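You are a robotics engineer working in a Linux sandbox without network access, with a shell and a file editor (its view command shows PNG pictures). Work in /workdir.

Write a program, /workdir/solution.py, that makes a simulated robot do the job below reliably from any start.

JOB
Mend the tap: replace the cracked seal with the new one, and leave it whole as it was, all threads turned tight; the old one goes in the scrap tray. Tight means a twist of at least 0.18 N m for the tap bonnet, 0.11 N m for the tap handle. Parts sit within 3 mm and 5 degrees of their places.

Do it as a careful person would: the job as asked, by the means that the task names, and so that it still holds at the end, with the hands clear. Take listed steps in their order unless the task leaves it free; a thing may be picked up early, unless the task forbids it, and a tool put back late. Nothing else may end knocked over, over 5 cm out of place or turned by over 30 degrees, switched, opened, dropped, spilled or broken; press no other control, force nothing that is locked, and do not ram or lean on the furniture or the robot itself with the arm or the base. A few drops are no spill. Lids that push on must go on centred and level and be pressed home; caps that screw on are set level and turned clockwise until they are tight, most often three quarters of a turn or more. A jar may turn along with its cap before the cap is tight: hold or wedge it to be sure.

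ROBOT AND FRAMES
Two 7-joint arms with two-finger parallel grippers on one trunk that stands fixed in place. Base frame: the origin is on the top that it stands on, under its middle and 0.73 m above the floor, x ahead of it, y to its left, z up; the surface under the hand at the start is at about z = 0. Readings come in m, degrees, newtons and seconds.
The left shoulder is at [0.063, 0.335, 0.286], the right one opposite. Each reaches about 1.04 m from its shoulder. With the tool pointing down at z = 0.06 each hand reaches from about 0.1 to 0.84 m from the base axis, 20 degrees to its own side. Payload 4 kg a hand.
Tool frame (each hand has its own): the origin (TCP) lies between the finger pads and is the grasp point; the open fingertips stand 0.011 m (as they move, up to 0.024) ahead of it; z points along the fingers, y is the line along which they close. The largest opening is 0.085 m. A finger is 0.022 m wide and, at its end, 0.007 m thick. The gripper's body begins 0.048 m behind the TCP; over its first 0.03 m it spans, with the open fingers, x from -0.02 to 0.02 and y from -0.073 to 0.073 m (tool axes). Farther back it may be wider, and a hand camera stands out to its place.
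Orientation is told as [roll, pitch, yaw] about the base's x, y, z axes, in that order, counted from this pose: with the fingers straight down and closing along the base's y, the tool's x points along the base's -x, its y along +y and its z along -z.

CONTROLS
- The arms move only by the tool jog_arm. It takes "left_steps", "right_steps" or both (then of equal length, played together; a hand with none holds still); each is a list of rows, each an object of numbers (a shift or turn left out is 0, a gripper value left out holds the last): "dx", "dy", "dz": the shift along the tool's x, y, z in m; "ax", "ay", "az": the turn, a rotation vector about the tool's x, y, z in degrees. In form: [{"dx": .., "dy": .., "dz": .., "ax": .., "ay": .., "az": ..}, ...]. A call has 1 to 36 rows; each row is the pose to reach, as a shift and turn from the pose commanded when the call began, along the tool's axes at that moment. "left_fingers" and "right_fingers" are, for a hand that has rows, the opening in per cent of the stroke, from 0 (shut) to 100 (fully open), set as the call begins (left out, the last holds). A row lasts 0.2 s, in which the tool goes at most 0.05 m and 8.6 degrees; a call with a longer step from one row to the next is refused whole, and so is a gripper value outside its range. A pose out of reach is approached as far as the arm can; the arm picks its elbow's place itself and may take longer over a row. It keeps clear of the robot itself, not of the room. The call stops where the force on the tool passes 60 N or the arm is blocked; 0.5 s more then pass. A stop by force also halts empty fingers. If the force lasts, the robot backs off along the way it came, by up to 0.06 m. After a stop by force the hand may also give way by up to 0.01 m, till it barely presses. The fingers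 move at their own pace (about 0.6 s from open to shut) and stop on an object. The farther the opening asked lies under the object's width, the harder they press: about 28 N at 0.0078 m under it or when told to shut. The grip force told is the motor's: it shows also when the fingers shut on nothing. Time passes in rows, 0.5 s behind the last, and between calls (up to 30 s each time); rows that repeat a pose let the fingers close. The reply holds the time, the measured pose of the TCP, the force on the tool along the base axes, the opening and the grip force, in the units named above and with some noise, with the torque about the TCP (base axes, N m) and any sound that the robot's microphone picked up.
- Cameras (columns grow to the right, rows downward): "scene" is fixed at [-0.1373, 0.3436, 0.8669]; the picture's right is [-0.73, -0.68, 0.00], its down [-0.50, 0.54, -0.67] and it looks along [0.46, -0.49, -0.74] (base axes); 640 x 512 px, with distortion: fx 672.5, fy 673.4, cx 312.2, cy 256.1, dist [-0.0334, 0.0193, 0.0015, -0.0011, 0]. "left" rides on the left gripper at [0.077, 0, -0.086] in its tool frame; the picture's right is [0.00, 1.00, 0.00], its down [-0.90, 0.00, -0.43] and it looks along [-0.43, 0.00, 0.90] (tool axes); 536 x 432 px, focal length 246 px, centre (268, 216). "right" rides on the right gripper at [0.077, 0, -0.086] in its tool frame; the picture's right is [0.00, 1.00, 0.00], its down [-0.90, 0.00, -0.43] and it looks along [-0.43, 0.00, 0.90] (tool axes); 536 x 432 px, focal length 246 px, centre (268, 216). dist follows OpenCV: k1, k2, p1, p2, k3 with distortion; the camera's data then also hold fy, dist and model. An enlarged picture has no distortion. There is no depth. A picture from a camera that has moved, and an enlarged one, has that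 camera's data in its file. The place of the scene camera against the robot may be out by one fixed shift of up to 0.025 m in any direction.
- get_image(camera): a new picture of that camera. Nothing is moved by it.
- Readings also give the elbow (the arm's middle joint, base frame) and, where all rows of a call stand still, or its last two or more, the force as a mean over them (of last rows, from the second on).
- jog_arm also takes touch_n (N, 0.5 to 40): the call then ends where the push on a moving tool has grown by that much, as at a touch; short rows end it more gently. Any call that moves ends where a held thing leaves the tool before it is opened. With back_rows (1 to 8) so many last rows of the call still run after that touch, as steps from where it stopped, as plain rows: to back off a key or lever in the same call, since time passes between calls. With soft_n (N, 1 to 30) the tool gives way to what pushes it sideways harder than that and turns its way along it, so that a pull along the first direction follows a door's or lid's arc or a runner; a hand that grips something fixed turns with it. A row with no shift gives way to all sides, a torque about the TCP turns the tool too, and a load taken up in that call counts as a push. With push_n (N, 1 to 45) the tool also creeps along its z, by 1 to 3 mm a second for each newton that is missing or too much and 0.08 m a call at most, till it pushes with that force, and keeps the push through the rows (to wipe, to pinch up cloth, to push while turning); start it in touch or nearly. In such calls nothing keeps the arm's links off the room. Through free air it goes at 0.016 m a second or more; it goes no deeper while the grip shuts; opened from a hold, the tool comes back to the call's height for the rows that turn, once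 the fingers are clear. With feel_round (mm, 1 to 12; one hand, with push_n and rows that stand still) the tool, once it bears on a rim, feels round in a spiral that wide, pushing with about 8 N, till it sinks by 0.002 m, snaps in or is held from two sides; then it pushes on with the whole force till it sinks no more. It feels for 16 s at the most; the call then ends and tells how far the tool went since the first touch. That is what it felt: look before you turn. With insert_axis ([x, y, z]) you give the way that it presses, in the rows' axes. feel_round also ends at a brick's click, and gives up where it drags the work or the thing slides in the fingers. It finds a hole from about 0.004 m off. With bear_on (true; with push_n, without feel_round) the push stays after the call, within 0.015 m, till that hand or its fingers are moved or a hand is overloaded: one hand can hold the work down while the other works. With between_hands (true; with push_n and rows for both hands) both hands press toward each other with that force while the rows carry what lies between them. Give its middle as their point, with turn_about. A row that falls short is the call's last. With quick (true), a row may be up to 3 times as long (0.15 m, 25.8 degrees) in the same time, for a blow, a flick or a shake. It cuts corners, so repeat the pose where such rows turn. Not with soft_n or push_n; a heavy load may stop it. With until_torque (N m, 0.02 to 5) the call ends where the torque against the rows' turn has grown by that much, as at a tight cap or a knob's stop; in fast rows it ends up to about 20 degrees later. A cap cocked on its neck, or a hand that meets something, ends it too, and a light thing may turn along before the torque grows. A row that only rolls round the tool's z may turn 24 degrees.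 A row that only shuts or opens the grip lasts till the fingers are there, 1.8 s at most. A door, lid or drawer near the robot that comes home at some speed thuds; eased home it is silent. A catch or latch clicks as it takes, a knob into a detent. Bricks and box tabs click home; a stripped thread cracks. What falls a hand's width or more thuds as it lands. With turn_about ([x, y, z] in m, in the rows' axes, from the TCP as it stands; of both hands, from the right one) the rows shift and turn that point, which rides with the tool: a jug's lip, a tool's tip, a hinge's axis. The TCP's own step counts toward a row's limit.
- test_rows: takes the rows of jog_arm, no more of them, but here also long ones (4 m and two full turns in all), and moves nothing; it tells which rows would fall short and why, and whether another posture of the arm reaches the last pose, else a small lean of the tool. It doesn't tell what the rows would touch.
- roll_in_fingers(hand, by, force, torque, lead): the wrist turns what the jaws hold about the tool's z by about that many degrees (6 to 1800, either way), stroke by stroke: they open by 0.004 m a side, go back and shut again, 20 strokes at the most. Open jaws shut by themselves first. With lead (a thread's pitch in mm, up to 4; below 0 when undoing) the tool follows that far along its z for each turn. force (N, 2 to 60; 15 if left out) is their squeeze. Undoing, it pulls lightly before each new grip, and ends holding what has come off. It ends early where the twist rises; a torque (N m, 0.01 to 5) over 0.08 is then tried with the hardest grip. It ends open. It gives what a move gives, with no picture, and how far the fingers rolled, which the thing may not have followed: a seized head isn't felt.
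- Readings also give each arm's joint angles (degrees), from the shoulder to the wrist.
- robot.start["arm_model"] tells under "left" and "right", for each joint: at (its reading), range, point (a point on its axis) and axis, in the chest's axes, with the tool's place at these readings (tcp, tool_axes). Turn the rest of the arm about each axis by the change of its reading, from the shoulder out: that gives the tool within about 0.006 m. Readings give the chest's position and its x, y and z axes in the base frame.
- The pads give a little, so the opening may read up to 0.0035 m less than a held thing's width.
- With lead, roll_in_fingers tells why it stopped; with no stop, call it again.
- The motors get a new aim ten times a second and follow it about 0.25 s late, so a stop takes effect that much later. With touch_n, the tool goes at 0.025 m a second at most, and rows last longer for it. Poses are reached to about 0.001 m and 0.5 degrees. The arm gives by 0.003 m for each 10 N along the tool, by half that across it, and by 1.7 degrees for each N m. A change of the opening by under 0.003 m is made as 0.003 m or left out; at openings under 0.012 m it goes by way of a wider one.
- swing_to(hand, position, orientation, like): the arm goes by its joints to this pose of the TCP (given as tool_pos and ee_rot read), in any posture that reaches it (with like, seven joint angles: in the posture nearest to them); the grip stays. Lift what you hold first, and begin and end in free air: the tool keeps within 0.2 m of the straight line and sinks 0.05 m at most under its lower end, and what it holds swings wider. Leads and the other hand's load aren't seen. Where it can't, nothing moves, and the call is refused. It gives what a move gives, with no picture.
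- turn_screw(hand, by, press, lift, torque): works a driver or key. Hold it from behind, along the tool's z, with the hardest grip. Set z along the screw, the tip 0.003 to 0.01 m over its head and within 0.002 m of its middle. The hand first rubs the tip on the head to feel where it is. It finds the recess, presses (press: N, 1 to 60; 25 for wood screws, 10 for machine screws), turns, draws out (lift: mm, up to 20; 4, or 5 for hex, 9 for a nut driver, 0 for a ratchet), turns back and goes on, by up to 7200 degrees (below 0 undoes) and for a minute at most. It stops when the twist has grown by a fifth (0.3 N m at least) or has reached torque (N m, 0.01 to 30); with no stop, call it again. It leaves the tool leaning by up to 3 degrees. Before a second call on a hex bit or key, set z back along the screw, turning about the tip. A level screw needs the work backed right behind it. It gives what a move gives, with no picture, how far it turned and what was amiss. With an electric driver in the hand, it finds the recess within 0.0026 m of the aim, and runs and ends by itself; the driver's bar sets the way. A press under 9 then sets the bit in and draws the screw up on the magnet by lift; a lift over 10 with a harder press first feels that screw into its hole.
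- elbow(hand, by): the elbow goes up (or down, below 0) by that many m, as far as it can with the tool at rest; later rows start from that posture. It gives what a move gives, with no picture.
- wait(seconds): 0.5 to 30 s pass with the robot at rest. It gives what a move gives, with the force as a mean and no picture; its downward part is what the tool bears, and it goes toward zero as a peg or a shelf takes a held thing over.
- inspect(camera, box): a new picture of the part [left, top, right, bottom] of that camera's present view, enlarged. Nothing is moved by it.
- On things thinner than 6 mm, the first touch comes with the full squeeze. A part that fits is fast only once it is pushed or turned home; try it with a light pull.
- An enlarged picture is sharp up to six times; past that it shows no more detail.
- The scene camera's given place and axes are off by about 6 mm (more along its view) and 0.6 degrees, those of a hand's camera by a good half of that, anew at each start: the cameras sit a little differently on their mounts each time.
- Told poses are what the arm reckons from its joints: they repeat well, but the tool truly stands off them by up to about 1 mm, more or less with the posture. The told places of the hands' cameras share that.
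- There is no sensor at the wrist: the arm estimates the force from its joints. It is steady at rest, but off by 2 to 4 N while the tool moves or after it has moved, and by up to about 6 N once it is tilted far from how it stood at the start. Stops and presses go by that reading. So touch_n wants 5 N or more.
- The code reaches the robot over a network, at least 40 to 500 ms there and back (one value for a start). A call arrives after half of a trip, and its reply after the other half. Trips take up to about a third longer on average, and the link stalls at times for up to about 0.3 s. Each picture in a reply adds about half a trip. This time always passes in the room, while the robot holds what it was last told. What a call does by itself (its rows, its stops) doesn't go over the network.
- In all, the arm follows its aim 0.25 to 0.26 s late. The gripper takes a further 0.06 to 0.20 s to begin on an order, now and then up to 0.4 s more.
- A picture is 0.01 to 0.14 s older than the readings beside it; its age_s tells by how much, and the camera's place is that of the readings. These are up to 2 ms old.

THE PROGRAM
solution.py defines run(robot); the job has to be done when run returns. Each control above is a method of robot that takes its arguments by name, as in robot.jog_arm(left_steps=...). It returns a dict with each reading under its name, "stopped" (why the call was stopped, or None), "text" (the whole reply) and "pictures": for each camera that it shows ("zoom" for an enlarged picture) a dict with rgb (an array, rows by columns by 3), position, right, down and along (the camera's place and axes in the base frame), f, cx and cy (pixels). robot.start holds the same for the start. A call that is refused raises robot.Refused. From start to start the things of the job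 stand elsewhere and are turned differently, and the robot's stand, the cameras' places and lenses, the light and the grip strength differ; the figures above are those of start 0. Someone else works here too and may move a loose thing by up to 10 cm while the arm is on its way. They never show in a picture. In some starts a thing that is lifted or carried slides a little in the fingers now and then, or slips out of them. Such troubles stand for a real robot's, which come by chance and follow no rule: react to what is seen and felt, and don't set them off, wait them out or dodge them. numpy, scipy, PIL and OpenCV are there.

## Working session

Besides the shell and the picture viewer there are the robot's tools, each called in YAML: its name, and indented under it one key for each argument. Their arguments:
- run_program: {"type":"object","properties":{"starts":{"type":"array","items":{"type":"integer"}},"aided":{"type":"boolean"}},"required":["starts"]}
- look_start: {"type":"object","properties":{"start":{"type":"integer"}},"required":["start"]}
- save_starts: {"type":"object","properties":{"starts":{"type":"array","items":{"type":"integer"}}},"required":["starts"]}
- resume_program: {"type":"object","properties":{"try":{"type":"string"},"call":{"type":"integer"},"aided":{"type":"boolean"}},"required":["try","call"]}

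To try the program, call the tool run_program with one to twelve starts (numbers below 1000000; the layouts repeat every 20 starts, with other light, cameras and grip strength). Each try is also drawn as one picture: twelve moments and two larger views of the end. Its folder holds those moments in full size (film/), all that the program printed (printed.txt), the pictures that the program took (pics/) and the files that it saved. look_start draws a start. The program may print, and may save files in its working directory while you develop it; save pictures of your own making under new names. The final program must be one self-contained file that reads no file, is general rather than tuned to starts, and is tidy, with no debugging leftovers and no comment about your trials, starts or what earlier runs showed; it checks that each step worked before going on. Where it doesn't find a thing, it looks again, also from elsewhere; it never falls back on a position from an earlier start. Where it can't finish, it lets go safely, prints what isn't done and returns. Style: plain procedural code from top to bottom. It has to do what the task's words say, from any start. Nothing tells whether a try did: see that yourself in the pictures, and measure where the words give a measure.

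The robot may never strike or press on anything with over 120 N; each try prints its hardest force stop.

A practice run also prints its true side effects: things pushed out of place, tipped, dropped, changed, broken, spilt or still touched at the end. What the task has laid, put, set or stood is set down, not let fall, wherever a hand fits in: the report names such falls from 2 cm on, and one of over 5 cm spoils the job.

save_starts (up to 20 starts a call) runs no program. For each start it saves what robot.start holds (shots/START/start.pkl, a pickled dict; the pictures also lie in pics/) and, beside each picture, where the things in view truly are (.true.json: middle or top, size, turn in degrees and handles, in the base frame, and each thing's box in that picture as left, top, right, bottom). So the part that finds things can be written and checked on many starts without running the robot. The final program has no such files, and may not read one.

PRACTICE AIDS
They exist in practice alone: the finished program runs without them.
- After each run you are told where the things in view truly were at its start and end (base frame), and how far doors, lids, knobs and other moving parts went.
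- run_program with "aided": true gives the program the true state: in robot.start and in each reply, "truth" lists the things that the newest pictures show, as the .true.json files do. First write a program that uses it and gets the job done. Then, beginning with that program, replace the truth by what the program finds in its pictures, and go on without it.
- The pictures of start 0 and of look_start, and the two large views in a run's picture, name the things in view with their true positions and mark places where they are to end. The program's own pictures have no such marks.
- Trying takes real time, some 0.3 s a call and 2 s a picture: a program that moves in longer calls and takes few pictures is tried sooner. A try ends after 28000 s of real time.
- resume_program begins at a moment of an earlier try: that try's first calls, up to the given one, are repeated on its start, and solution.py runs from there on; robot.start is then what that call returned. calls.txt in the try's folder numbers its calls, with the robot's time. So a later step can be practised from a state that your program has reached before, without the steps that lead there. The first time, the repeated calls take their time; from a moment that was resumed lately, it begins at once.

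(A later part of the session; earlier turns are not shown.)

```bash
cd /workdir/runs; cut -c1-200 034_start11/log.txt | grep -v -E "wide|overlook| see |travel" | sed -n 12,75p; grep -E " see " 034_start11/log.txt | tail -4 | cut -c1-200
```

```text
 400.8 #162 plan left [253.0, -99.0, 28.0] [0.0, -35.0, 88.1] cost 27.0
 413.4 #169    elbow left [0.21, -0.02, 0.46] [252.0, -128.4, 69.0] [67.8, 66.1, -15.7, 51.3, 22.0, 98.7, 9.4] 
 416.1 #172   jog l reach_rou 2 [251.1, -127.4, 69.9] [-0.1, -34.9, 87.8] F [-2.6, -0.6, -2.5] Tz -0.4 w 33.1 0.2 el 0.46  
 417.9 #173   jog l feel_to 11 [252.6, -102.5, 35.4] [-0.1, -34.9, 87.8] F [-2.5, -0.3, -1.6] Tz -0.3 w 33.1 0.1 el 0.46 stopped in row 11 (left hand): the force on the tool changed by as much as was 
 421.0 #173 free_the_hand []
 421.0 #174   jog l feel_to 12 [250.5, -137.7, 84.0] [-0.1, -34.9, 87.7] F [-2.1, -0.1, -2.1] Tz -0.31 w 33.1 0.1 el 0.46  
 424.2 #174 drag_clear ['cracked seal']
 424.2 #174 peaks [([260.0, -120.0], -0.13)]
 424.2 #175 plan left [257.0, -86.0, 45.0] [0.0, 10.0, 45.0] cost 12.7
 431.2 #179   jog l feel_to 18 [256.6, -86.7, 44.2] [0.3, 10.1, 45.1] F [-2.0, 0.1, 0.3] Tz 0.13 w 0.0 21.9 el 0.58 stopped in row 18 (left hand): the force on the tool changed by as much as was asked
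 435.8 #180   jog l drag_clea 12 [261.7, -122.8, 31.1] [0.3, 10.1, 45.1] F [-1.9, 1.3, 0.0] Tz 0.15 w 0.0 22.4 el 0.56  
 438.9 #180 >>> Setback: the fingers do not get round the cracked seal.
 438.9 #180 free_the_hand []
 438.9 #181   jog l set_finge 1 [261.9, -122.8, 31.1] [0.3, 10.1, 45.1] F [-1.9, 1.5, 0.1] Tz 0.17 w 12.9 0.1 el 0.56  
 440.1 #182   jog l feel_to 13 [269.2, -115.5, 90.5] [0.3, 10.1, 45.1] F [-2.1, -0.4, -2.0] Tz -0.02 w 12.9 0.1 el 0.59  
 443.5 #182 look_for ['cracked seal']
 456.7 #190 peaks [([250.0, -100.0], 0.67), ([172.0, 56.0], 0.22), ([166.0, -194.0], 0.21), ([256.0, -148.0], 0.14)]
 456.7 #190 identify ['cracked seal']
 462.0 #192 plan left [250.0, -100.0, 130.0] [0.0, 0.0, 0.0] cost 0.0
 466.7 #195 plan left [250.0, -100.0, 130.0] [0.0, 0.0, 60.0] cost 0.4
 471.7 #198 plan left [250.0, -100.0, 130.0] [0.0, 0.0, 120.0] cost 0.8
 477.0 #200 scrap_old_seal []
 477.0 #200 pick_up ['cracked seal']
 477.0 #201 plan left [246.0, -109.0, 29.0] [0.0, -20.0, 75.0] cost 14.7
 484.4 #204   jog l reach_rou 2 [242.0, -125.0, 76.4] [0.2, -19.7, 74.7] F [-3.7, -1.5, -1.9] Tz -0.03 w 33.5 0.1 el 0.54  
 486.0 #205   jog l feel_to 11 [246.4, -107.4, 28.1] [-0.1, -20.1, 75.0] F [-4.1, -0.8, 0.4] Tz -0.18 w 33.5 0.0 el 0.53  
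 489.0 #207   jog l reach_rou 2 [246.4, -107.7, 28.6] [-0.2, -20.1, 75.0] F [-4.0, -0.8, 0.5] Tz -0.16 w 33.5 0.1 el 0.53  
 490.6 #208   jog l feel_to 1 [245.0, -108.7, 28.7] [-0.2, -20.1, 74.9] F [-2.4, -0.8, 0.2] Tz -0.11 w 33.5 0.0 el 0.53  
 491.6 #209   jog l set_finge 1 [245.0, -108.5, 28.6] [-0.2, -20.1, 74.9] F [-2.2, -1.0, 0.0] Tz -0.08 w 19.5 4.9 el 0.53  
 492.9 #210   jog l feel_to 8 [242.2, -121.6, 66.0] [-0.2, -20.0, 74.9] F [-2.6, -0.3, -2.4] Tz -0.34 w 19.5 4.8 el 0.54  
 495.3 #211 held cracked seal match 0.80 [0.3, 0.2, 23.4] [-17.4, 1.8] was [0.6, -0.0, 24.4] [-20.1, -0.1] err ([0.1, 0.9, -0.1], 'tilt', 3) 067_held_cracked_seal
 495.3 #212 plan left [220.0, -200.0, 32.0] [0.0, -17.7, 0.0] cost 1.5
 500.6 #214 held cracked seal match 0.76 [1.9, -0.1, 22.9] [-16.3, -0.6] was [0.3, 0.2, 23.4] [-17.4, 1.8] err ([-1.2, -0.3, 0.6], 'tilt', 1) 068_held_cracked_seal
 500.6 #215   jog l bring_ove 2 [222.5, -199.8, 112.3] [-0.1, -16.5, 0.1] F [-1.8, -1.5, -1.0] Tz 0.0 w 19.1 4.7 el 0.57  
 502.3 #216 held cracked seal match 0.76 [2.1, -0.4, 23.1] [-16.3, -0.9] was [1.9, -0.1, 22.9] [-16.3, -0.6] err ([-1.0, -0.3, 0.5], 'tilt', 1) 069_held_cracked_seal
 502.3 #217   jog l bring_ove 2 [222.7, -198.8, 112.2] [-0.1, -16.5, 0.1] F [-1.6, -1.1, 0.1] Tz 0.08 w 19.1 4.7 el 0.57  
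 504.0 #218 in_tray True [227.2, -199.6, 9.5]
 504.0 #219   jog l feel_to 27 [222.9, -199.4, 32.1] [-0.1, -16.6, 0.1] F [-2.6, -1.3, 3.5] Tz -0.02 w 19.1 4.9 el 0.53  
 510.6 #220   jog l set_finge 1 [222.9, -199.2, 30.8] [-0.1, -16.5, 0.0] F [-2.0, -0.7, -0.1] Tz -0.07 w 33.9 0.0 el 0.53  
 511.8 #221   jog l set_down 3 [222.2, -198.6, 81.4] [-0.2, -16.5, 0.1] F [-0.8, -2.3, -0.7] Tz -0.01 w 33.9 0.1 el 0.56  
 513.3 #223 in_tray True [228.3, -199.4, 9.6]
 477.0 #200 see cracked seal match 0.54 [247.6, -107.4, 10.5] [0.67, 0.74, -0.0] moved [0.0, -0.1, -0.0] err ([-0.4, -5.4, 4.5], 'tilt', 0) 064_see_cracked_seal
 484.4 #203 see cracked seal match 0.82 [248.3, -101.0, 5.5] [0.0, 0.0, 1.0] moved [0.3, 1.2, 0.0] err ([0.3, 1.0, -0.5], 'tilt', 0) 065_see_cracked_seal
 489.0 #206 see cracked seal match 0.78 [247.9, -101.2, 5.5] [0.0, 0.01, 1.0] moved [-0.3, -0.2, 0.0] err ([-0.1, 0.8, -0.5], 'tilt', 0) 066_see_cracked_seal
 513.3 #222 see cracked seal match 0.88 [228.3, -199.4, 9.6] [-0.0, -0.0, 1.0] moved [1.1, 0.2, 0.1] err ([0.3, -0.4, -0.4], 'tilt', 0) 071_see_cracked_seal
```

```bash
cd /workdir/w; ls; cat build.sh; wc -l p_head.py v_core.py v_plan.py p_move.py p_job.py d_hooks.py; sh build.sh
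```

```text
X.pkl
all.py
all_019.py
build.sh
cal1.py
cal2.pkl
cal2.py
d_hooks.py
dev.py
e1.py
e10.py
e11.py
e12.py
e2.py
e20.py
e21.py
e22.py
e23.py
e24.py
e3.py
e4.py
e5.py
e6.py
e7.py
e8.py
e9.py
e_lib.py
ed.py
geo.py
lib.py
lib0.py
lint.py
m.png
m2.png
mont.py
old019
p_head.py
p_job.py
p_move.py
scenes0.png
scenes1.png
show.py
t1.py
t10.py
t11.py
t12.py
t13.py
t14.py
t15.py
t16.py
t17.py
t18.py
t19.py
t2.py
t20.py
t21.py
t22.py
t23.py
t3.py
t4.py
t5.py
t6.py
t7.py
t8.py
t9.py
v_core.py
v_head.py
v_plan.py
vis0.py
x0left.pkl
cd /workdir/w
cat p_head.py v_core.py > all.py; printf '\n\n' >> all.py; cat v_plan.py p_move.py p_job.py >> all.py
if [ "$1" = final ]; then cp all.py ../solution.py; else cat all.py d_hooks.py $2 > ../solution.py; fi
python3 lint.py; python3 -c "import ast;ast.parse(open('/workdir/solution.py').read())"
   64 p_head.py
  259 v_core.py
  170 v_plan.py
  333 p_move.py
  634 p_job.py
   90 d_hooks.py
 1550 total
undefined set() unused {None} long [1266] lines 1462
```

```bash
cd /workdir/w; cat p_head.py v_core.py
```

```text
"""Mend the tap: handle and bonnet off, cracked seal into the scrap tray, new seal on, all screwed tight again.

Lengths are in metres unless marked. A pose is [x, y, z, roll, pitch, yaw] of a tool, angles in degrees;
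its pitch is called the lean. One arm works at a time while the other waits at its side.
"""
import cv2
import numpy as np
from scipy.optimize import least_squares
from scipy.spatial.transform import Rotation

UP = np.array([0.0, 0.0, 1.0])
SIDE = {'left': 1, 'right': -1}
SHOULDER = np.array([0.063, 0.335, 0.286])
PARKED = [-45, 0, 0, 86, 0, 94, 125]  # joint angles of a waiting arm
YAWS = range(-150, 151, 15)
LEANS = (-35, -20, -10, 0, 10, 20, 35, 45, 55)
TOO_AWKWARD = 40
STUD_TOP = 0.127
TRAY_FLOOR = 0.004
STROKE = 120  # degrees of one turn of the wrist on a thread
TIGHT = 0.23  # N m that a thread has to bear

# The table top as a map of square cells.
CELL = 0.002
CELLS = np.stack(np.meshgrid(np.arange(-0.1, 0.78, CELL), np.arange(-0.56, 0.6, CELL), 0.0, indexing='ij'), -1)[:, :, 0]
WORK_AREA = (CELLS[..., 0] > -0.06) & (CELLS[..., 0] < 0.56) & (abs(CELLS[..., 1] - 0.02) < 0.48)
MAST_CELLS = (abs(CELLS[..., 0] + 0.02) < 0.09) & (abs(CELLS[..., 1]) < 0.034) | (np.linalg.norm(CELLS, axis=2) < 0.05)
ARM_CELLS = np.hypot(CELLS[..., 0] - SHOULDER[0], abs(CELLS[..., 1]) - SHOULDER[1]) < 0.048
ROBOT_CELLS = MAST_CELLS | ARM_CELLS

# Edges of a finger pad as its camera sees them: both ends (mm, y from the pad's face), points, brighter side.
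PAD_EDGES = [((8, 0.2, 21.45), (-8, 0.2, 21.45), 12, -1), ((-11.2, 0.2, 19), (-11.2, 0.2, -12), 20, -1),
             ((10.9, 5.5, 17.75), (10.9, 2.5, 17.75), 6, -1), ((10.9, 6.8, -12), (10.9, 6.8, 10), 10, 1),
             ((10.9, 1.7, 17), (10.9, 1.7, -12), 12, 1), ((10.9, 3, -16.2), (10.9, 6.5, -16.2), 8, 1),
             ((-11.2, 0.8, -16.1), (-11.2, 3, -16.1), 5, -1)]

# The round parts. profile, rims, flanks and bore are (radius, height) in mm; seat is the height of the centre on
# the whole tap; the pads shut to `shut` and hold `grip` above the centre, `depth` ahead of the tool's origin.
# The seals have no thread (no turns), are soft, and are the same either way up.
HANDLE = dict(name='handle', width=0.0305, height=0.079, taper=0.058, seat=0.1535, pitch=0.00125, turns=6,
              shut=0.0185, grip=0.0245, depth=0.0, bore=[(0, 0), (0, 79)],
              profile=[(12, 0), (12, 17), (11.2, 18), (15.5, 59), (15.5, 72), (10, 79)],
              rims=[(12, 0), (12, 17), (15.7, 59), (15.8, 66), (15.5, 72), (10, 79)],
              flanks=[((12, 1), (12, 16), 5), ((11.4, 20), (15.3, 57), 14)])
BONNET = dict(name='bonnet', width=0.034, height=0.023, taper=0.0, seat=0.0895, pitch=0.0015, turns=3,
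              shut=0.022, grip=0.0, depth=0.016, bore=[(12.6, 0), (12.4, 20), (5.4, 21), (5.4, 23)],
              profile=[(17.1, 0), (17.1, 19), (16.3, 22), (15.6, 23)],
              rims=[(17, 0), (13, 0), (17.1, 18.9), (15.55, 23), (5.6, 22.9)], flanks=[((17, 1), (17, 18), 6)])
NEW_SEAL = dict(name='new seal', width=0.0207, height=0.011, taper=0.0, seat=0.0915, pitch=0.0, turns=0,
                shut=0.017, grip=0.0, depth=0.021, bore=[(5.2, 0), (5.2, 11)],
                profile=[(9.7, 0), (10.5, 0.7), (10.5, 10.3), (9.7, 11)],
                rims=[(6.3, 0), (5.2, 1), (10.5, 0.7), (10.5, 10.3), (5.2, 10), (6.3, 11)],
                flanks=[((10.5, 1), (10.5, 10), 4)])
OLD_SEAL = dict(NEW_SEAL, name='cracked seal')
PARTS = (HANDLE, BONNET, OLD_SEAL, NEW_SEAL)

state = {}  # the robot, its last readings, the commanded poses, the cameras, the working hand, what it holds
world = {}  # where things were last seen


class Setback(Exception):
    """Something did not go as planned."""


# ---------------------------------------------------------------- pictures and edges

def unit(v):
    return v / np.linalg.norm(v, axis=-1, keepdims=True)


def turned(rotvec):
    return Rotation.from_rotvec(rotvec).as_matrix()


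def project(pic, points):
    """Pixel places of points of the base frame."""
    d = np.asarray(points) - pic['position']
    scale = pic['f'] / np.maximum(d @ pic['along'], 1e-3)
    return np.stack([pic['cx'] + scale * (d @ pic['right']), pic['cy'] + scale * (d @ pic['down'])], -1)


def sample(image, uv):
    flat = (uv.reshape(len(uv), -1, 2) - 0.5).astype(np.float32)
    values = cv2.remap(image, flat[..., 0], flat[..., 1], cv2.INTER_LINEAR, borderMode=cv2.BORDER_REPLICATE)
    return values.reshape(uv.shape[:-1] + image.shape[2:])


def tones(pic, blur):
    """The picture blurred, on a scale that gives dark and bright edges a like weight."""
    if ('tones', blur) not in pic:
        pic['tones', blur] = 60 * np.log(cv2.GaussianBlur(pic['rgb'].astype(np.float32), (0, 0), blur) + 40)
    return pic['tones', blur]


def in_picture(pic, uv, margin=3):
    return ((uv > margin) & (uv < np.array(pic['rgb'].shape[1::-1]) - margin)).all(-1)


def in_pixels(pic, points, tangents):
    """Pixel places of edge points, and the directions across the edges."""
    uv = project(pic, points)
    along = unit(project(pic, points + 1e-4 * tangents) - uv)
    return uv, along[..., ::-1] * [1, -1]


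def nearest_edges(pic, uv, across, sign, reach):
    """Offset to the clearest edge near each point, and a weight from 0 to 1 for it."""
    steps = np.arange(-reach - 1, reach + 1.01, 0.5)
    profile = sample(tones(pic, 1.0), uv[:, None] + steps[None, :, None] * across[:, None])
    change, steps = profile[:, 2:] - profile[:, :-2], steps[1:-1]
    strength = np.linalg.norm(change, axis=2) * (change.sum(2) * np.reshape(sign, (-1, 1)) >= 0)
    peak = np.zeros_like(strength, bool)
    peak[:, 1:-1] = (strength[:, 1:-1] >= strength[:, :-2]) & (strength[:, 1:-1] > strength[:, 2:])
    worth = peak * strength / (strength + 6) * np.exp(-0.5 * (steps / reach) ** 2)
    k, rows = np.clip(worth.argmax(1), 1, len(steps) - 2), np.arange(len(uv))
    a, b, c = strength[rows, k - 1], strength[rows, k], strength[rows, k + 1]
    offset = steps[k] + 0.5 * np.clip((a - c) / (2 * (a - 2 * b + c) - 1e-9), -1, 1)
    return offset, b / (b + 2) * (b > 1.0) * peak[rows, k] * in_picture(pic, uv)


def fit_edges(pic, pixels, start, expected, spread, reach, sign=0):
    """One round of drawing a model's edges, pixels(values), onto those of the picture."""
    uv, across = pixels(start)
    offset, weight = nearest_edges(pic, uv, across, sign, reach)
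    target, scale = uv + offset[:, None] * across, max(0.7, reach / 4)

    def misses(values):
        return ((pixels(values)[0] - target) * across).sum(1)

    def cost(values):
        e = misses(values) / scale
        return np.r_[weight * np.sign(e) * np.sqrt(np.log1p(e * e)), (values - expected) / spread]

    values = least_squares(cost, start, x_scale=spread, max_nfev=8).x
    matched = (abs(misses(values)) < 1.2) & (weight > 0)
    return values, matched.sum() / max(in_picture(pic, uv).sum(), len(uv) / 2)


def best_shift(pic, points, tangents, shifts, width, sign=None):
    """The shift that lays the edge points best on edges about `width` pixels wide, and its score."""
    across = in_pixels(pic, points, tangents)[1] * width
    image = tones(pic, width / 2)
    scores = []
    for some in np.array_split(shifts, len(shifts) // 2000 + 1):
        uv = project(pic, points + some[:, None])
        change = sample(image, uv + across) - sample(image, uv - across)
        change = np.linalg.norm(change, axis=2) if sign is None else change.mean(2) * sign
        scores.append(np.mean(change / (abs(change) + 15) * in_picture(pic, uv), 1))
    scores = np.concatenate(scores)
    return shifts[scores.argmax()], scores.max()


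def grid(step, *halves):
    axes = [np.arange(-round(half / step), round(half / step) + 1) * step for half in halves]
    return np.stack(np.meshgrid(*axes), -1).reshape(-1, len(halves))


def line(a, b, count):
    a, b = np.array(a, float), np.array(b, float)
    return np.linspace(a, b, count), np.tile(unit(b - a), (count, 1))


def joined(edges):
    return np.vstack([e[0] for e in edges]), np.vstack([e[1] for e in edges])


# ---------------------------------------------------------------- the hand cameras' true places

def remounted(pic, mount):
    """The picture with its camera shifted and turned (tool axes) from the told place."""
    axes = pic['tool'][1]
    turn = turned(axes @ mount[3:])
    return dict(pic, position=pic['position'] + axes @ mount[:3],
                **{name: turn @ pic[name] for name in ('right', 'down', 'along')})


def fit_mount(pic):
    """How far a hand's camera is off its told place, from the edges of that hand's finger pads."""
    edges, sign = [], []
    for side in (1, -1):
        for a, b, count, brighter in PAD_EDGES:
            a, b = ((np.array(end) / 1000 + [0, pic['opening'] / 2, 0]) * [1, side, 1] for end in (a, b))
            edges.append(line(a, b, count))
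            sign += [brighter * side] * count
    (origin, axes), (points, tangents), sign = pic['tool'], joined(edges), np.array(sign)
    points, tangents = origin + points @ axes.T, tangents @ axes.T
    shift, _ = best_shift(pic, points, tangents, grid(0.0007, 0.011, 0.009, 0.014) @ axes.T, 4, sign)
    mount, spread = np.r_[-shift @ axes, 0, 0, 0], np.array([0.003, 0.003, 0.004, 0.004, 0.004, 0.004])
    for reach in (6, 4, 2, 2):
        mount, match = fit_edges(pic, lambda m: in_pixels(remounted(pic, m), points, tangents),
                                 mount, np.zeros(6), spread, reach, sign)
    return mount, match


# ---------------------------------------------------------------- round parts

def resting_height(part, axis):
    """How high a part's centre is over what it rests on."""
    radii, heights = np.array(part['profile']).T / 1000
    return np.max(radii * np.hypot(*axis[:2]) - (heights - part['height'] / 2) * axis[2])


def resting_axes(part):
    """The axes of a part that stands, that lies on its side, and that stands on its head: a list for each."""
    headings = np.radians(np.arange(0, 360 if part['turns'] else 180, 5 if part is HANDLE else 10))
    lying = [unit(np.array([np.cos(heading), np.sin(heading), part['taper']])) for heading in headings]
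    return [[UP], lying] + [[-UP]] * bool(part['turns'])


def hidden_by_fingers(pic, points):
    origin, axes = pic['tool']
    eye, points = (pic['position'] - origin) @ axes, (points - origin) @ axes
    path = points[:, None] + np.linspace(0, 0.5, 40)[None, :, None] * (eye - points)[:, None]
    x, y, z = abs(path[..., 0]), abs(path[..., 1]) - pic['opening'] / 2, path[..., 2]
    pads = (x < 0.012) & (y > -0.0005) & (y < 0.008) & (z < 0.025)
    links = (x < 0.016) & (y > 0.004) & (y < 0.025) & (z < 0.012)
    return (pads | links).any(1)


def outline(pic, part, centre, axis):
    """Points and tangents of the rims and flanks of a round part that the camera can see; a grip makes it oval."""
    radii, heights = np.array(part['profile']).T / 1000
    foot = centre - axis * heights[-1] / 2
    eye = pic['position'] - foot
    eye_height = eye @ axis
    eye_out = np.linalg.norm(eye - eye_height * axis)
    u = (eye - eye_height * axis) / eye_out
    v = np.cross(axis, u)
    edges = []
    for radius, height in np.array(part['rims']) / 1000:
        angle = np.linspace(-np.pi, np.pi, int(16 + 2400 * radius), endpoint=False)[:, None]
        edges.append((foot + height * axis + radius * (np.cos(angle) * u + np.sin(angle) * v),
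                      np.cos(angle) * v - np.sin(angle) * u))
    for (r0, z0), (r1, z1), count in part['flanks']:
        cosine = (r0 + (r1 - r0) / (z1 - z0) * (eye_height * 1000 - z0)) / 1000 / eye_out
        for side in (1, -1) if abs(cosine) < 1 else ():
            out = cosine * u + side * np.sqrt(1 - cosine ** 2) * v
            edges.append(line(foot + (r0 * out + z0 * axis) / 1000, foot + (r1 * out + z1 * axis) / 1000, count))
    points, tangents = joined(edges)
    path = points[:, None] - foot + np.geomspace(0.0005, 0.1, 40)[None, :, None] * unit(pic['position'] - points)[:, None]
    up = path @ axis
    out = np.linalg.norm(path - up[..., None] * axis, axis=2)
    solid = (up > 2e-4) & (up < heights[-1] - 2e-4) & (out < np.interp(up, heights, radii) - 3e-4)
    solid &= out > np.interp(up, *(np.array(part['bore']).T[::-1] / 1000)) + 2e-4
    jaws, squash = pic['tool'][1][:, 1], max(0, 1 - pic['opening'] / part['width'])
    for direction, growth in ((jaws, -0.85 * squash), (np.cross(jaws, axis), 0.15 * squash)):
        points += growth * np.outer((points - centre) @ direction, direction)
    seen = np.flatnonzero(~solid.any(1) & ~hidden_by_fingers(pic, points))
    patches = np.round(project(pic, points[seen]) * np.linalg.norm(eye) / pic['f'] / 0.001)
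    seen = seen[np.unique(patches, axis=0, return_index=True)[1]]
    return points[seen], tangents[seen]


def fit_part(pic, part, centre, axis, spread, frame=np.eye(3)):
    """A round part's centre and axis drawn onto the picture, and the share of its edges that match.

    spread tells how far it may shift along, and turn about, the axes of the frame.
    """
    values, match = np.zeros(6), 0.0
    for reach in (6, 4, 2, 2):
        here, turn = centre + frame @ values[:3], turned(frame @ values[3:])
        points, tangents = outline(pic, part, here, turn @ axis)
        if len(points) < 20:
            return centre, axis, 0.0
        points, tangents = (points - here) @ turn, tangents @ turn

        def pixels(v):
            q = turned(frame @ v[3:])
            return in_pixels(pic, centre + frame @ v[:3] + points @ q.T, tangents @ q.T)

        values, match = fit_edges(pic, pixels, values, np.zeros(6), np.array(spread), reach)
    return centre + frame @ values[:3], turned(frame @ values[3:]) @ axis, match


def has_its_colour(pic, part, centre, axis):
    """The new seal is blue, and no other part is; the cracked one is a reddish brown all over."""
    offsets = outline(pic, part, centre, axis)[0] - centre
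    outer = offsets[np.argsort(np.linalg.norm(np.cross(offsets, axis), axis=1))[len(offsets) // 2:]]
    red, green, blue = np.log(sample(pic['rgb'].astype(np.float32), project(pic, centre + 0.8 * outer)[None])[0] + 12).T
    if part is OLD_SEAL:
        return np.percentile(red - green, 25) > 0.19
    return (np.median(blue - red) > 0.4) == (part is NEW_SEAL)


def find_part(pic, part, guesses, shifts, spread, frame=np.eye(3), width=3):
    """Centre, axis and match of the best fit of a part, starting from guesses (centre, axis) and shifts of them."""
    starts = guesses[:1]
    for centre, axis in guesses:
        points, tangents = outline(pic, part, centre, axis)
        if len(points) >= 20:
            starts.append((centre + best_shift(pic, points, tangents, shifts, width)[0], axis))
    fits = [fit_part(pic, part, centre, axis, spread, frame) for centre, axis in starts]
    fits = [fit for fit in fits if fit[2] > 0.2 and has_its_colour(pic, part, *fit[:2])]
    return max(fits, key=lambda fit: fit[2], default=(*guesses[0], 0.0))


def find_near(pic, part, guesses, radius, leeway=0.0):
    """A part that rests within this radius of one of the guesses; leeway frees its height and its tilt."""
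    pixel = np.linalg.norm(guesses[0][0] - pic['position']) / pic['f']
    step = max(3 * pixel, radius / 25)
    spread = [0.003, 0.003, 0.0001 + leeway, 0.005 + 30 * leeway, 0.005 + 30 * leeway, 0.1]
    return find_part(pic, part, guesses, grid(step, radius, radius, 0), spread, width=step / pixel)


def find_on_stud(pic, part, centre, rise):
    """A part on the stud, at this centre or up to `rise` above it."""
    shifts = grid(0.0006, 0.0012, 0.0012, rise / 2 + 0.003) + rise / 2 * UP
    return find_part(pic, part, [(centre, UP)], shifts, [0.0003, 0.0003, 0.003, 0.005, 0.005, 0.005])


def find_in_fingers(pic, part, centre, axis):
    """A held part, in the tool's axes; it may have slid, or swung about the line of the jaws."""
    origin, axes = pic['tool']
    pivot, fits = centre + part['grip'] * axis, []
    for tilts, reach in (([0], 0.002), (range(-30, 31, 5), 0.012)):
        turns = [turned([0, np.radians(tilt), 0]) for tilt in tilts]
        guesses = [(origin + axes @ (pivot + turn @ (centre - pivot)), axes @ turn @ axis) for turn in turns]
        shifts = grid(0.0006, reach, 0, reach) @ axes.T
        fits.append(find_part(pic, part, guesses, shifts, [0.003, 0.001, 0.003, 0.03, 0.08, 0.03], axes))
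        if fits[0][2] > 0.7:
            break
    seen, along, match = fits[-1] if fits[-1][2] > fits[0][2] + 0.05 else fits[0]
    return (seen - origin) @ axes, along @ axes, match
```

```bash
cd /workdir/w; cat v_plan.py p_move.py
```

```text
# ---------------------------------------------------------------- the table seen from above

def plan_view(pic, z=0.0):
    """The picture laid onto the table's cells, as log colours against the table's own, and the cells seen."""
    points = CELLS + z * UP
    uv = project(pic, points)
    ray = unit(points - pic['position']) @ pic['tool'][1]
    beside_gap = abs(ray[..., 1]) > pic['opening'] / 0.3 - 0.03
    behind_hand = (ray[..., 0] < -0.57 * ray[..., 2]) & beside_gap | (ray[..., 0] < -1.4 * ray[..., 2])
    seen = in_picture(pic, uv) & ~behind_hand
    colour = np.log(sample(cv2.GaussianBlur(pic['rgb'].astype(np.float32), (0, 0), 0.7), uv) + 12)
    return colour - np.median(colour[seen & WORK_AREA], axis=0), seen


def blobs(mask, least_area):
    """Masks of the connected patches of at least that area, the largest first."""
    count, labels, stats, _ = cv2.connectedComponentsWithStats(mask.astype(np.uint8))
    areas = stats[:, cv2.CC_STAT_AREA] * CELL ** 2
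    return [labels == k for k in np.argsort(-areas) if k > 0 and areas[k] >= least_area]


def disc(radius):
    size = 2 * int(round(radius / CELL)) + 1
    return cv2.getStructuringElement(cv2.MORPH_ELLIPSE, (size, size))


def grown(mask, radius):
    return cv2.dilate(mask.astype(np.uint8), disc(radius)) > 0


def shrunk(mask, radius):
    return cv2.erode(mask.astype(np.uint8), disc(radius)) > 0


def hull(mask):
    filled = np.zeros(mask.shape, np.uint8)
    return cv2.fillConvexPoly(filled, cv2.convexHull(cv2.findNonZero(mask.astype(np.uint8))), 1) > 0


def distances(place):
    return np.hypot(CELLS[..., 0] - place[0], CELLS[..., 1] - place[1])


def round_cells(place, radius):
    return distances(place) < radius


def box_cells(place, x0, x1, half_y):
    """The cells under a box, given in the axes of a place (x, y, heading)."""
    local = (CELLS - [place[0], place[1], 0]) @ turned(place[2] * UP)
    return (local[..., 0] > x0) & (local[..., 0] < x1) & (abs(local[..., 1]) < half_y)


def leaflet_cells(pic):
    colour, seen = plan_view(pic)
    pale = seen & (colour[..., 2] - colour[..., 0] > 0.2) & (colour[..., 1] > 0.2) & (CELLS[..., 0] > 0.15)
    found = blobs(grown(shrunk(pale, 0.004), 0.012), 0.012)
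    return hull(found[0]) if found else np.zeros(seen.shape, bool)


def red_cells(pic, z):
    colour, seen = plan_view(pic, z)
    return seen & (colour[..., 0] - colour[..., 1] > 0.3)


def spot_tray(pic):
    """Place (x, y, heading) of the red tray, or None."""
    for blob in blobs(red_cells(pic, 0.025), 0.004):
        (x, y), sides, angle = cv2.minAreaRect(CELLS[blob][:, :2].astype(np.float32))
        if abs(max(sides) - 0.132) < 0.016 and abs(min(sides) - 0.102) < 0.016:
            return np.array([x, y, np.radians(angle if sides[0] > sides[1] else angle + 90)])
    return None


def spot_blue(pic, printed):
    """Middle of the bluest seal-sized patch that is no print on the leaflet, or None."""
    colour, seen = plan_view(pic, 0.008)
    blue = colour[..., 2] - colour[..., 1]
    found = [b for b in blobs(seen & WORK_AREA & ~printed & ~ROBOT_CELLS & (blue > 0.48), 6e-5) if b.sum() * CELL ** 2 < 9e-4]
    return CELLS[max(found, key=lambda b: blue[b].max())].mean(0) + 0.0055 * UP if found else None


def plate_edges(place):
    """The top edges of the tap's base plate; the place is that of the tap's upright axis."""
    front, back, side, z = -0.0206, 0.1002, 0.0701, 0.0047
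    edges = [line((front, -0.025, z), (front, -0.065, z), 8), line((front, 0.065, z), (front, 0.025, z), 8),
             line((-0.015, -side, z), (0.095, -side, z), 18), line((0.095, side, z), (-0.015, side, z), 18),
             line((back, -0.066, z), (back, -0.048, z), 5), line((back, 0.048, z), (back, 0.066, z), 5)]
    (points, tangents), turn = joined(edges), turned(place[2] * UP)
    return points @ turn.T + [place[0], place[1], 0], tangents @ turn.T


def fit_plate(pic, place, reaches):
    match = 0.0
    for reach in reaches:
        place, match = fit_edges(pic, lambda p: in_pixels(pic, *plate_edges(p)), place, place,
                                 np.array([0.01, 0.01, 0.1]), reach)
    return place, match


def spot_tap(pic, printed):
    """Place (x, y, heading) of the tap, from its grey plate and the handle over it, or None."""
    colour, seen = plan_view(pic, 0.005)
    grey = seen & WORK_AREA & ~printed & ~ROBOT_CELLS & (colour[..., 2] - colour[..., 0] > 0.38)
    share = cv2.filter2D(grey.astype(np.float32), -1, disc(0.06) / disc(0.06).sum())
    if share.max() < 0.4:
        return None
    middle = CELLS[share > 0.9 * share.max()].mean(0)
    trials = []
    for heading in np.radians(np.arange(-180, 180, 5)):
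        place = np.r_[middle[:2] - 0.04 * np.array([np.cos(heading), np.sin(heading)]), heading]
        shift, score = best_shift(pic, *plate_edges(place), grid(0.003, 0.03, 0.03, 0), 1.5)
        place[:2] += shift[:2]
        handle = outline(pic, HANDLE, np.r_[place[:2], HANDLE['seat']], UP)
        trials.append((score + best_shift(pic, *handle, grid(0.002, 0.004, 0.004, 0), 1.5)[1], place))
    place, match = fit_plate(pic, max(trials, key=lambda t: t[0])[1], (3, 2))
    return place if match > 0.55 else None


def clutter_cells(pic):
    """Cells that show something other than bare table, and the cells seen."""
    colour, seen = plan_view(pic)
    smooth = cv2.medianBlur(colour, 5)
    odd = (smooth[..., 2] - smooth[..., 0] > 0.24) | (abs(smooth[..., 0] - smooth[..., 1]) > 0.2) | (smooth[..., 0] < -0.55)
    slope = np.hypot(*np.gradient(smooth[..., 0] + 0.5 * (smooth[..., 0] - smooth[..., 2])))
    return (odd | (slope > 0.045)) & shrunk(seen, 0.006), shrunk(seen, 0.006)


def far_edge(pics):
    """How far ahead the table ends, as seen in these pictures; the wall stands behind it."""
    views = [plan_view(pic) for pic in pics]
    bare = sum((seen & (abs(colour).max(2) < 0.5)).sum(1) for colour, seen in views)
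    share = bare / np.maximum(sum(seen.sum(1) for _, seen in views), 50)
    return CELLS[(share < 0.25) & (CELLS[:, 0, 0] > 0.5), 0, 0].min(initial=CELLS[-1, 0, 0])


def behind_parts(pic, parts):
    """The cells that these parts (part, centre, axis) hide in a picture."""
    cells = np.zeros(CELLS.shape[:2], bool)
    for part, centre, axis in parts:
        for k in np.linspace(-0.4, 0.4, 5):
            ray = centre + k * part['height'] * axis - pic['position']
            stretch = (0.01 - pic['position'][2]) / ray[2]
            cells |= round_cells(pic['position'] + stretch * ray, stretch * part['width'] / 2 + 0.005)
    return cells


def novelty(pics, earlier, known):
    """For each cell, how much it looks like a small thing that is neither in the earlier pictures nor a known part."""
    total, views = 0.0, 0.0
    for pic in pics:
        alike = min(earlier, key=lambda old: np.linalg.norm(old['position'] - pic['position']))
        (now, seen), (before, seen_before) = plan_view(pic, 0.01), plan_view(alike, 0.01)
        change = np.maximum(cv2.erode(before, disc(0.002)) - now, now - cv2.dilate(before, disc(0.002))).max(2)
        seen &= seen_before & ~behind_parts(pic, known)
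        total, views = total + np.clip(change / 0.4, 0, 1) * seen, views + seen
    mean = (total / np.maximum(views, 1.5)).astype(np.float32)
    near, around = (cv2.filter2D(mean, -1, disc(radius) / disc(radius).sum()) for radius in (0.012, 0.045))
    return (near - around) * WORK_AREA


def peaks(worth, count, apart):
    """The places of the highest values on the map, at least that far apart."""
    worth, places = worth.copy(), []
    for _ in range(count):
        places.append(CELLS[np.unravel_index(worth.argmax(), worth.shape)].copy())
        worth[round_cells(places[-1], apart)] = -np.inf
    return places




# ---------------------------------------------------------------- moving an arm

def axes_of(pose):
    return Rotation.from_euler('xyz', pose[3:], degrees=True).as_matrix() @ np.diag([-1.0, 1.0, -1.0])


def raised(pose, by):
    return pose + [0, 0, by, 0, 0, 0]


def backed(pose, by):
    """The pose drawn back along the fingers."""
    return np.r_[pose[:3] - by * axes_of(pose)[:, 2], pose[3:]]


def reading(hand, name):
    return np.array(state['readings'][f'{hand}_{name}'])


def measured(hand):
    return np.r_[reading(hand, 'tool_pos'), reading(hand, 'ee_rot')]


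def rows_to(hand, poses):
    start = state['aim'][hand]
    axes, rows = axes_of(start), []
    for pose in poses:
        turn = Rotation.from_matrix(axes.T @ axes_of(pose)).as_rotvec(degrees=True)
        rows.append(dict(zip(('dx', 'dy', 'dz', 'ax', 'ay', 'az'), map(float, np.r_[(pose - start)[:3] @ axes, turn]))))
    return {f'{hand}_steps': rows}


def jog(hand, poses, opening=None, bound=False, **options):
    """Play these poses as rows; True unless the call was stopped. bound: the tool holds on to something fixed."""
    if opening is not None:
        options[f'{hand}_fingers'] = float(np.clip(opening / 0.085 * 100, 0, 100))
    state['readings'] = state['robot'].jog_arm(**rows_to(hand, poses), **options)
    stopped, miss = state['readings']['stopped'], measured(hand) - poses[-1]
    if stopped or np.linalg.norm(miss[:3]) > (0.006 if bound else 0.0015) or max(abs(miss[3:])) > 3:
        state['aim'][hand] = measured(hand)
    else:
        state['aim'][hand] = poses[-1] + (0 if bound else 0.25) * miss
    if state['held'] and reading(state['hand'], 'finger_force') < 1.5:
        part, state['held'] = state['held'][0], None
        world['last seen'][part['name']] = measured(state['hand'])[:3]
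        raise Setback(f"the {part['name']} has slipped out of the fingers")
    return not stopped


def straight(start, end, pace=0.04, turn=7.5):
    angle = np.linalg.norm(end[3:] - start[3:])
    count = int(max(1, np.ceil(np.linalg.norm(end[:3] - start[:3]) / pace), np.ceil(angle / turn)))
    return list(np.linspace(start, end, count + 1)[1:])


def path_by(corners, pace=0.04):
    return [pose for a, b in zip(corners, corners[1:]) if max(abs(a - b)) > 1e-6 for pose in straight(a, b, pace)]


def glide(hand, poses, opening=None, **options):
    """Play a path of any length; True unless it was stopped. A leaning hand draws the elbow down, so lift it often."""
    start = state['aim'][hand]
    leaning = max(abs(start[4]), abs(poses[-1][4])) > 25 and 'touch_n' not in options
    chunk = 4 if leaning else 18 if abs(poses[-1][5] - start[5]) > 150 else 32
    for k in range(0, len(poses), chunk):
        rows = straight(state['aim'][hand], poses[k], 0.045, 8) + poses[k + 1:k + chunk]
        if not jog(hand, rows, opening if k == 0 else None, **options):
            return False
        if leaning and reading(hand, 'elbow')[2] < min(0.48, arm_points(hand, state['aim'][hand])[0][2] - 0.02):
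            state['readings'] = state['robot'].elbow(hand=hand, by=0.2)
    return True


def feel_to(hand, pose, force=9, pace=0.005):
    """Go slowly toward a pose; True if nothing was touched on the way."""
    return glide(hand, straight(state['aim'][hand], pose, pace), touch_n=force)


def is_at(hand, pose):
    miss = measured(hand) - pose
    return np.linalg.norm(miss[:3]) < 0.003 and max(abs(miss[3:])) < 2


def go(hand, *waypoints, opening=None):
    """Go through free air by these poses, and make sure of the last one."""
    for _ in range(3):
        whole = glide(hand, path_by([state['aim'][hand], *waypoints]) + [waypoints[-1]], opening)
        if is_at(hand, waypoints[-1]):
            return
        if not whole:
            break
        waypoints = waypoints[-1:]
    raise Setback(f'the {hand} arm did not get to where it was sent')


def set_fingers(hand, opening):
    jog(hand, [state['aim'][hand]], opening, bound=True)


# ---------------------------------------------------------------- room for the hand

def same_place(a, b):
    return b is not None and np.linalg.norm(a[:2] - b[:2]) < 0.009


def height_map(without=None):
    """How high things stand on each cell of the table, leaving out the stud and the parts at one place."""
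    heights = world['clutter'].copy()
    tap, tray = world['tap'], world['tray']
    layers = [(box_cells(tap, -0.021, 0.1, 0.07), 0.0047), (box_cells(tap, -0.06, 0.115, 0.014), 0.075),
              (box_cells(tap, 0.045, 0.07, 0.028), 0.085), (box_cells(tap, 0.066, 0.078, 0.045), 0.106),
              (box_cells(tray, -0.066, 0.066, 0.051) & ~box_cells(tray, -0.062, 0.062, 0.047), 0.026),
              (box_cells(tray, -0.066, 0.066, 0.051), TRAY_FLOOR),
              (world['leaflet'], 0.27), (MAST_CELLS, 0.108), (ARM_CELLS, 0.34)]
    if not same_place(tap, without):
        layers.append((round_cells(tap, 0.017), STUD_TOP))
    for part, centre, axis in world['parts'].values():
        if not same_place(centre, without):
            layers += [(round_cells(centre + k * part['height'] * axis, part['width'] / 2),
                        centre[2] + resting_height(part, -axis)) for k in (-0.35, 0, 0.35)]
    for cells, height in layers:
        heights[cells] = np.maximum(heights[cells], height)
    return heights


def obstacles(without=None):
    """The tops of the things that stand on the table, as a thinned list of points."""
    heights = cv2.dilate(height_map(without), np.ones((3, 3), np.uint8))[1::3, 1::3]
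    return (CELLS[1::3, 1::3] + heights[..., None] * UP)[heights > 0.006]


def hand_balls(opening):
    """The hand as balls (x, y, z, radius) in tool axes."""
    balls = [(0, 0, z, 0.047) for z in (-0.11, -0.16, -0.21, -0.26, -0.31)]
    for side in (1, -1):
        pad = opening / 2 + 0.004
        balls += [(x, side * pad, z, 0.005) for x in (-0.007, 0.007) for z in (0.019, 0.005)]
        balls += [(0, side * (pad + 0.009), -0.008, 0.015), (0, side * (pad / 2 + 0.031), -0.035, 0.018),
                  (0, side * 0.044, -0.068, 0.024), (0.085, side * 0.01, -0.097, 0.028)]
    return np.array(balls)


def placed(balls, pose):
    return np.c_[pose[:3] + balls[:, :3] @ axes_of(pose).T, balls[:, 3]]


def clearance(balls, tops):
    """The least gap between these balls and the things on the table, up to 0.05."""
    near = tops[np.linalg.norm(tops[:, :2] - balls[:, :2].mean(0), axis=1) < 0.28]
    gaps = balls[:, None, :3] - near
    gaps[..., 2] = np.maximum(gaps[..., 2], 0)
    return min(0.05, (np.linalg.norm(gaps, axis=2) - balls[:, 3:]).min(initial=1))


def arm_points(hand, pose):
    """Elbow and wrist of an arm that holds this pose with its elbow up."""
    wrist = pose[:3] - 0.3125 * axes_of(pose)[:, 2]
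    out = wrist - SHOULDER * [1, SIDE[hand], 1]
    reach = np.linalg.norm(out)
    slope = np.arcsin(out[2] / reach) - np.arccos(np.clip((reach ** 2 - 0.0783) / (0.6286 * reach), -1, 1))
    return wrist - 0.3143 * (np.cos(slope) * unit(out * [1, 1, 0]) + np.sin(slope) * UP), wrist


def bearing(hand, place):
    """The yaw at which the hand's camera would point at its own shoulder: the wrist's end of travel."""
    return np.degrees(np.arctan2(place[1] - SIDE[hand] * SHOULDER[1], place[0] - SHOULDER[0]))


def easy_yaw(hand, place, wish=0.0):
    return np.clip(wish, *np.sort(bearing(hand, place) + SIDE[hand] * np.array([50, 250])))


def strain(hand, pose):
    """How awkward a pose is for this arm: under 1 is comfortable."""
    axes, (elbow, wrist) = axes_of(pose), arm_points(hand, pose)
    reach, camera = np.linalg.norm(wrist - SHOULDER * [1, SIDE[hand], 1]), pose[:3] + axes @ [0.085, 0, -0.097]
    cramped = max(0, 0.29 - reach) + max(0, reach - 0.68) + 10 * max(0, 0.04 - camera[2])
    cramped += max(0, 0.15 - np.linalg.norm((camera - SHOULDER * [1, -SIDE[hand], 1])[:2]))
    bend = np.degrees(np.arccos(axes[:, 2] @ unit(wrist - elbow)))
    twisted = abs(pose[5] - easy_yaw(hand, wrist, pose[5])) / 2 + max(0, bend - 105)
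    return (cramped / 0.016) ** 2 + (twisted / 5) ** 2 + (pose[4] / 22) ** 2 + abs(pose[5]) / 150


def awkwardness(hand, pose, opening, tops):
    """The arm's strain at a pose, plus how hemmed in the hand is there."""
    cost, balls = strain(hand, pose), placed(hand_balls(opening), pose)
    forearm = np.c_[np.linspace(*arm_points(hand, pose), 5), np.full(5, 0.07)]
    before = placed(hand_balls(opening), backed(pose, 0.05))
    if (cost > TOO_AWKWARD or max(np.r_[balls, before, forearm] @ [1, 0, 0, 1]) > world['wall']
            or clearance(before, tops) < 0.006 or clearance(forearm, tops[tops[:, 2] < 0.3]) < 0):
        return np.inf
    crowding = ((0.05 - clearance(balls, tops)) / 0.036) ** 8
    return cost + 30 * crowding / (30 + crowding)


def route(hand, goal):
    """Waypoints to a pose: up as far as needed, across with the hand nearly upright, and straight down."""
    start, balls, tops = state['aim'][hand], hand_balls(float(reading(hand, 'width'))), obstacles()
    if state['held']:
        part, centre, axis = state['held']
        balls = np.vstack([balls] + [[*(centre + axis * k * part['height'] / 2), part['width'] / 2] for k in (-0.7, 0.7)])
    if np.linalg.norm((goal - start)[:2]) < 0.012 and max(abs(goal - start)[3:]) < 12:
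        return [goal]
    tops, options = tops[tops[:, 2] < 0.3], []
    for level in np.arange(min(start[2], goal[2]), 0.37, 0.02).tolist() + [0.37]:
        ends = [raised(pose, max(0, level - pose[2])) for pose in (start, goal)]
        corners = ends[:1] + [np.r_[end[:4], np.clip(end[4], -12, 12), end[5]] for end in ends] + ends[1:]
        gap = min(clearance(placed(balls, pose), tops) for pose in corners[:1] + path_by(corners, 0.02))
        options.append((min(gap, 0.022), -level, corners))
        if gap > 0.022:
            break
    return max(options, key=lambda option: option[:2])[2] + [goal]


def travel(hand, goal, opening=None):
    go(hand, *route(hand, goal), opening=opening)


def park(hand):
    """Take an arm to its own side, with the elbow straight up."""
    pose = np.array([0.28, 0.55 * SIDE[hand], 0.42, 0, 0, 100 * SIDE[hand]])
    if not is_at(hand, pose):
        travel(hand, pose)
    if reading(hand, 'elbow')[2] < 0.69:
        state['readings'] = state['robot'].swing_to(hand=hand, position=pose[:3].tolist(), orientation=pose[3:].tolist(),
                                                    like=PARKED)
        state['aim'][hand] = measured(hand)


def work_with(hand):
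    """Make this the working hand, with the other one out of its way."""
    park('left' if hand == 'right' else 'right')
    state['hand'] = hand


def first_in_reach(options):
    """Hand and last pose of the least costly of the options (cost, hand, poses) that its arm can follow."""
    for cost, hand, poses in sorted(options, key=lambda option: option[0])[:40]:
        if cost < np.inf:
            work_with(hand)
            text = state['robot'].test_rows(**rows_to(hand, route(hand, poses[0]) + poses[1:]))['text']
            if 'fall short' not in text:
                return hand, poses[-1]
            state['failed'].append((hand, poses[-1]))
    raise Setback('neither arm has a clear way to the place')


def hover(hands, place, height, yaw, opening):
    """Bring one of these hands over a place, turned about so; gives the hand."""
    tops = obstacles()
    poses = [np.r_[place[:2], height + higher, 0, 0, turn] for turn in YAWS for higher in (0, 0.06)]
    hand, pose = first_in_reach([(awkwardness(hand, pose, opening, tops) + abs(pose[5] - yaw) / 40
                                  + 50 * (pose[2] - height) + 2 * (hand != state['hand']), hand, [pose])
                                 for hand in hands for pose in poses])
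    travel(hand, pose, opening)
    return hand


# ---------------------------------------------------------------- looking

def with_tool(hand, pic):
    pose = measured(hand)
    return remounted(dict(pic, tool=(pose[:3], axes_of(pose)), opening=float(reading(hand, 'width'))), state['mount'][hand])


def wide_view(hand):
    pic = with_tool(hand, state['robot'].get_image(camera=hand)['pictures'][hand])
    origin, axes = pic['tool']
    state['camera'][hand] = dict(pic, position=(pic['position'] - origin) @ axes,
                                 **{name: pic[name] @ axes for name in ('right', 'down', 'along')})
    return pic


def close_view(hand, centre, radius):
    """An enlarged picture of a ball of that radius round a point."""
    camera, pose = state['camera'][hand], measured(hand)
    point = (centre - pose[:3]) @ axes_of(pose)
    size = np.array(camera['rgb'].shape[1::-1])
    share = np.clip(2 * camera['f'] * radius / max((point - camera['position']) @ camera['along'], 0.01) / size[1], 0.18, 1)
    corner = np.clip(project(camera, point) - share * size / 2, 0, (1 - share) * size)
    box = [int(v) for v in (*corner, *np.minimum(corner + share * size, size))]
    return with_tool(hand, state['robot'].inspect(camera=hand, box=box)['pictures']['zoom'])


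def calibrate(hand):
    """Find the true place of a hand's camera, with the table for a background to the fingers."""
    for yaw in (0, 60, -60, 120, -120):
        hover([hand], (max(world['tap'][0], 0.27), world['tap'][1]), 0.27, yaw, 0.05)
        wide_view(hand)
        pose = measured(hand)
        mount, match = fit_mount(close_view(hand, pose[:3] - 0.004 * axes_of(pose)[:, 2], 0.033))
        if match > 0.8:
            state['mount'][hand] = mount
            return
    raise Setback(f'the {hand} camera gives no clear picture of its fingers')


def view_of(hand, part, centre, margin):
    return close_view(hand, centre, np.hypot(part['height'], part['width']) / 2 + margin + 0.004)


def see_part(hand, part, centre, axis, radius):
    """Note and give the centre and axis of a part that should be within this radius of that centre."""
    centre, axis, match = find_near(view_of(hand, part, centre, radius), part, [(centre, axis)], radius)
    if match < 0.45:
        world['parts'].pop(part['name'], None)
        raise Setback(f"the {part['name']} is not where it should be")
    world['parts'][part['name']] = (part, centre, axis)
    world['last seen'][part['name']] = centre
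    return centre, axis


def height_on_stud(hand, part, rise, least_match):
    """How far over its seat the part is seen on the stud, up to about `rise`; None if it is not seen there."""
    seat = on_stud(part['seat'])
    centre, _, match = find_on_stud(view_of(hand, part, seat + rise / 2 * UP, rise / 2 + 0.004), part, seat, rise)
    if match < least_match:
        return None
    world['parts'][part['name']] = (part, on_stud(max(centre[2], seat[2])), UP)
    return centre[2] - seat[2]


def see_held(hand):
    """Measure how the held part sits in the fingers; True if it sits as it was thought to."""
    part, centre, axis = state['held']
    seen, along, match = find_in_fingers(view_of(hand, part, held_centre(hand), 0.004), part, centre, axis)
    if match > 0.45:
        state['held'] = (part, seen, along)
    return match <= 0.45 or np.linalg.norm(seen - centre) < 0.001 and along @ axis > np.cos(np.radians(2))
```

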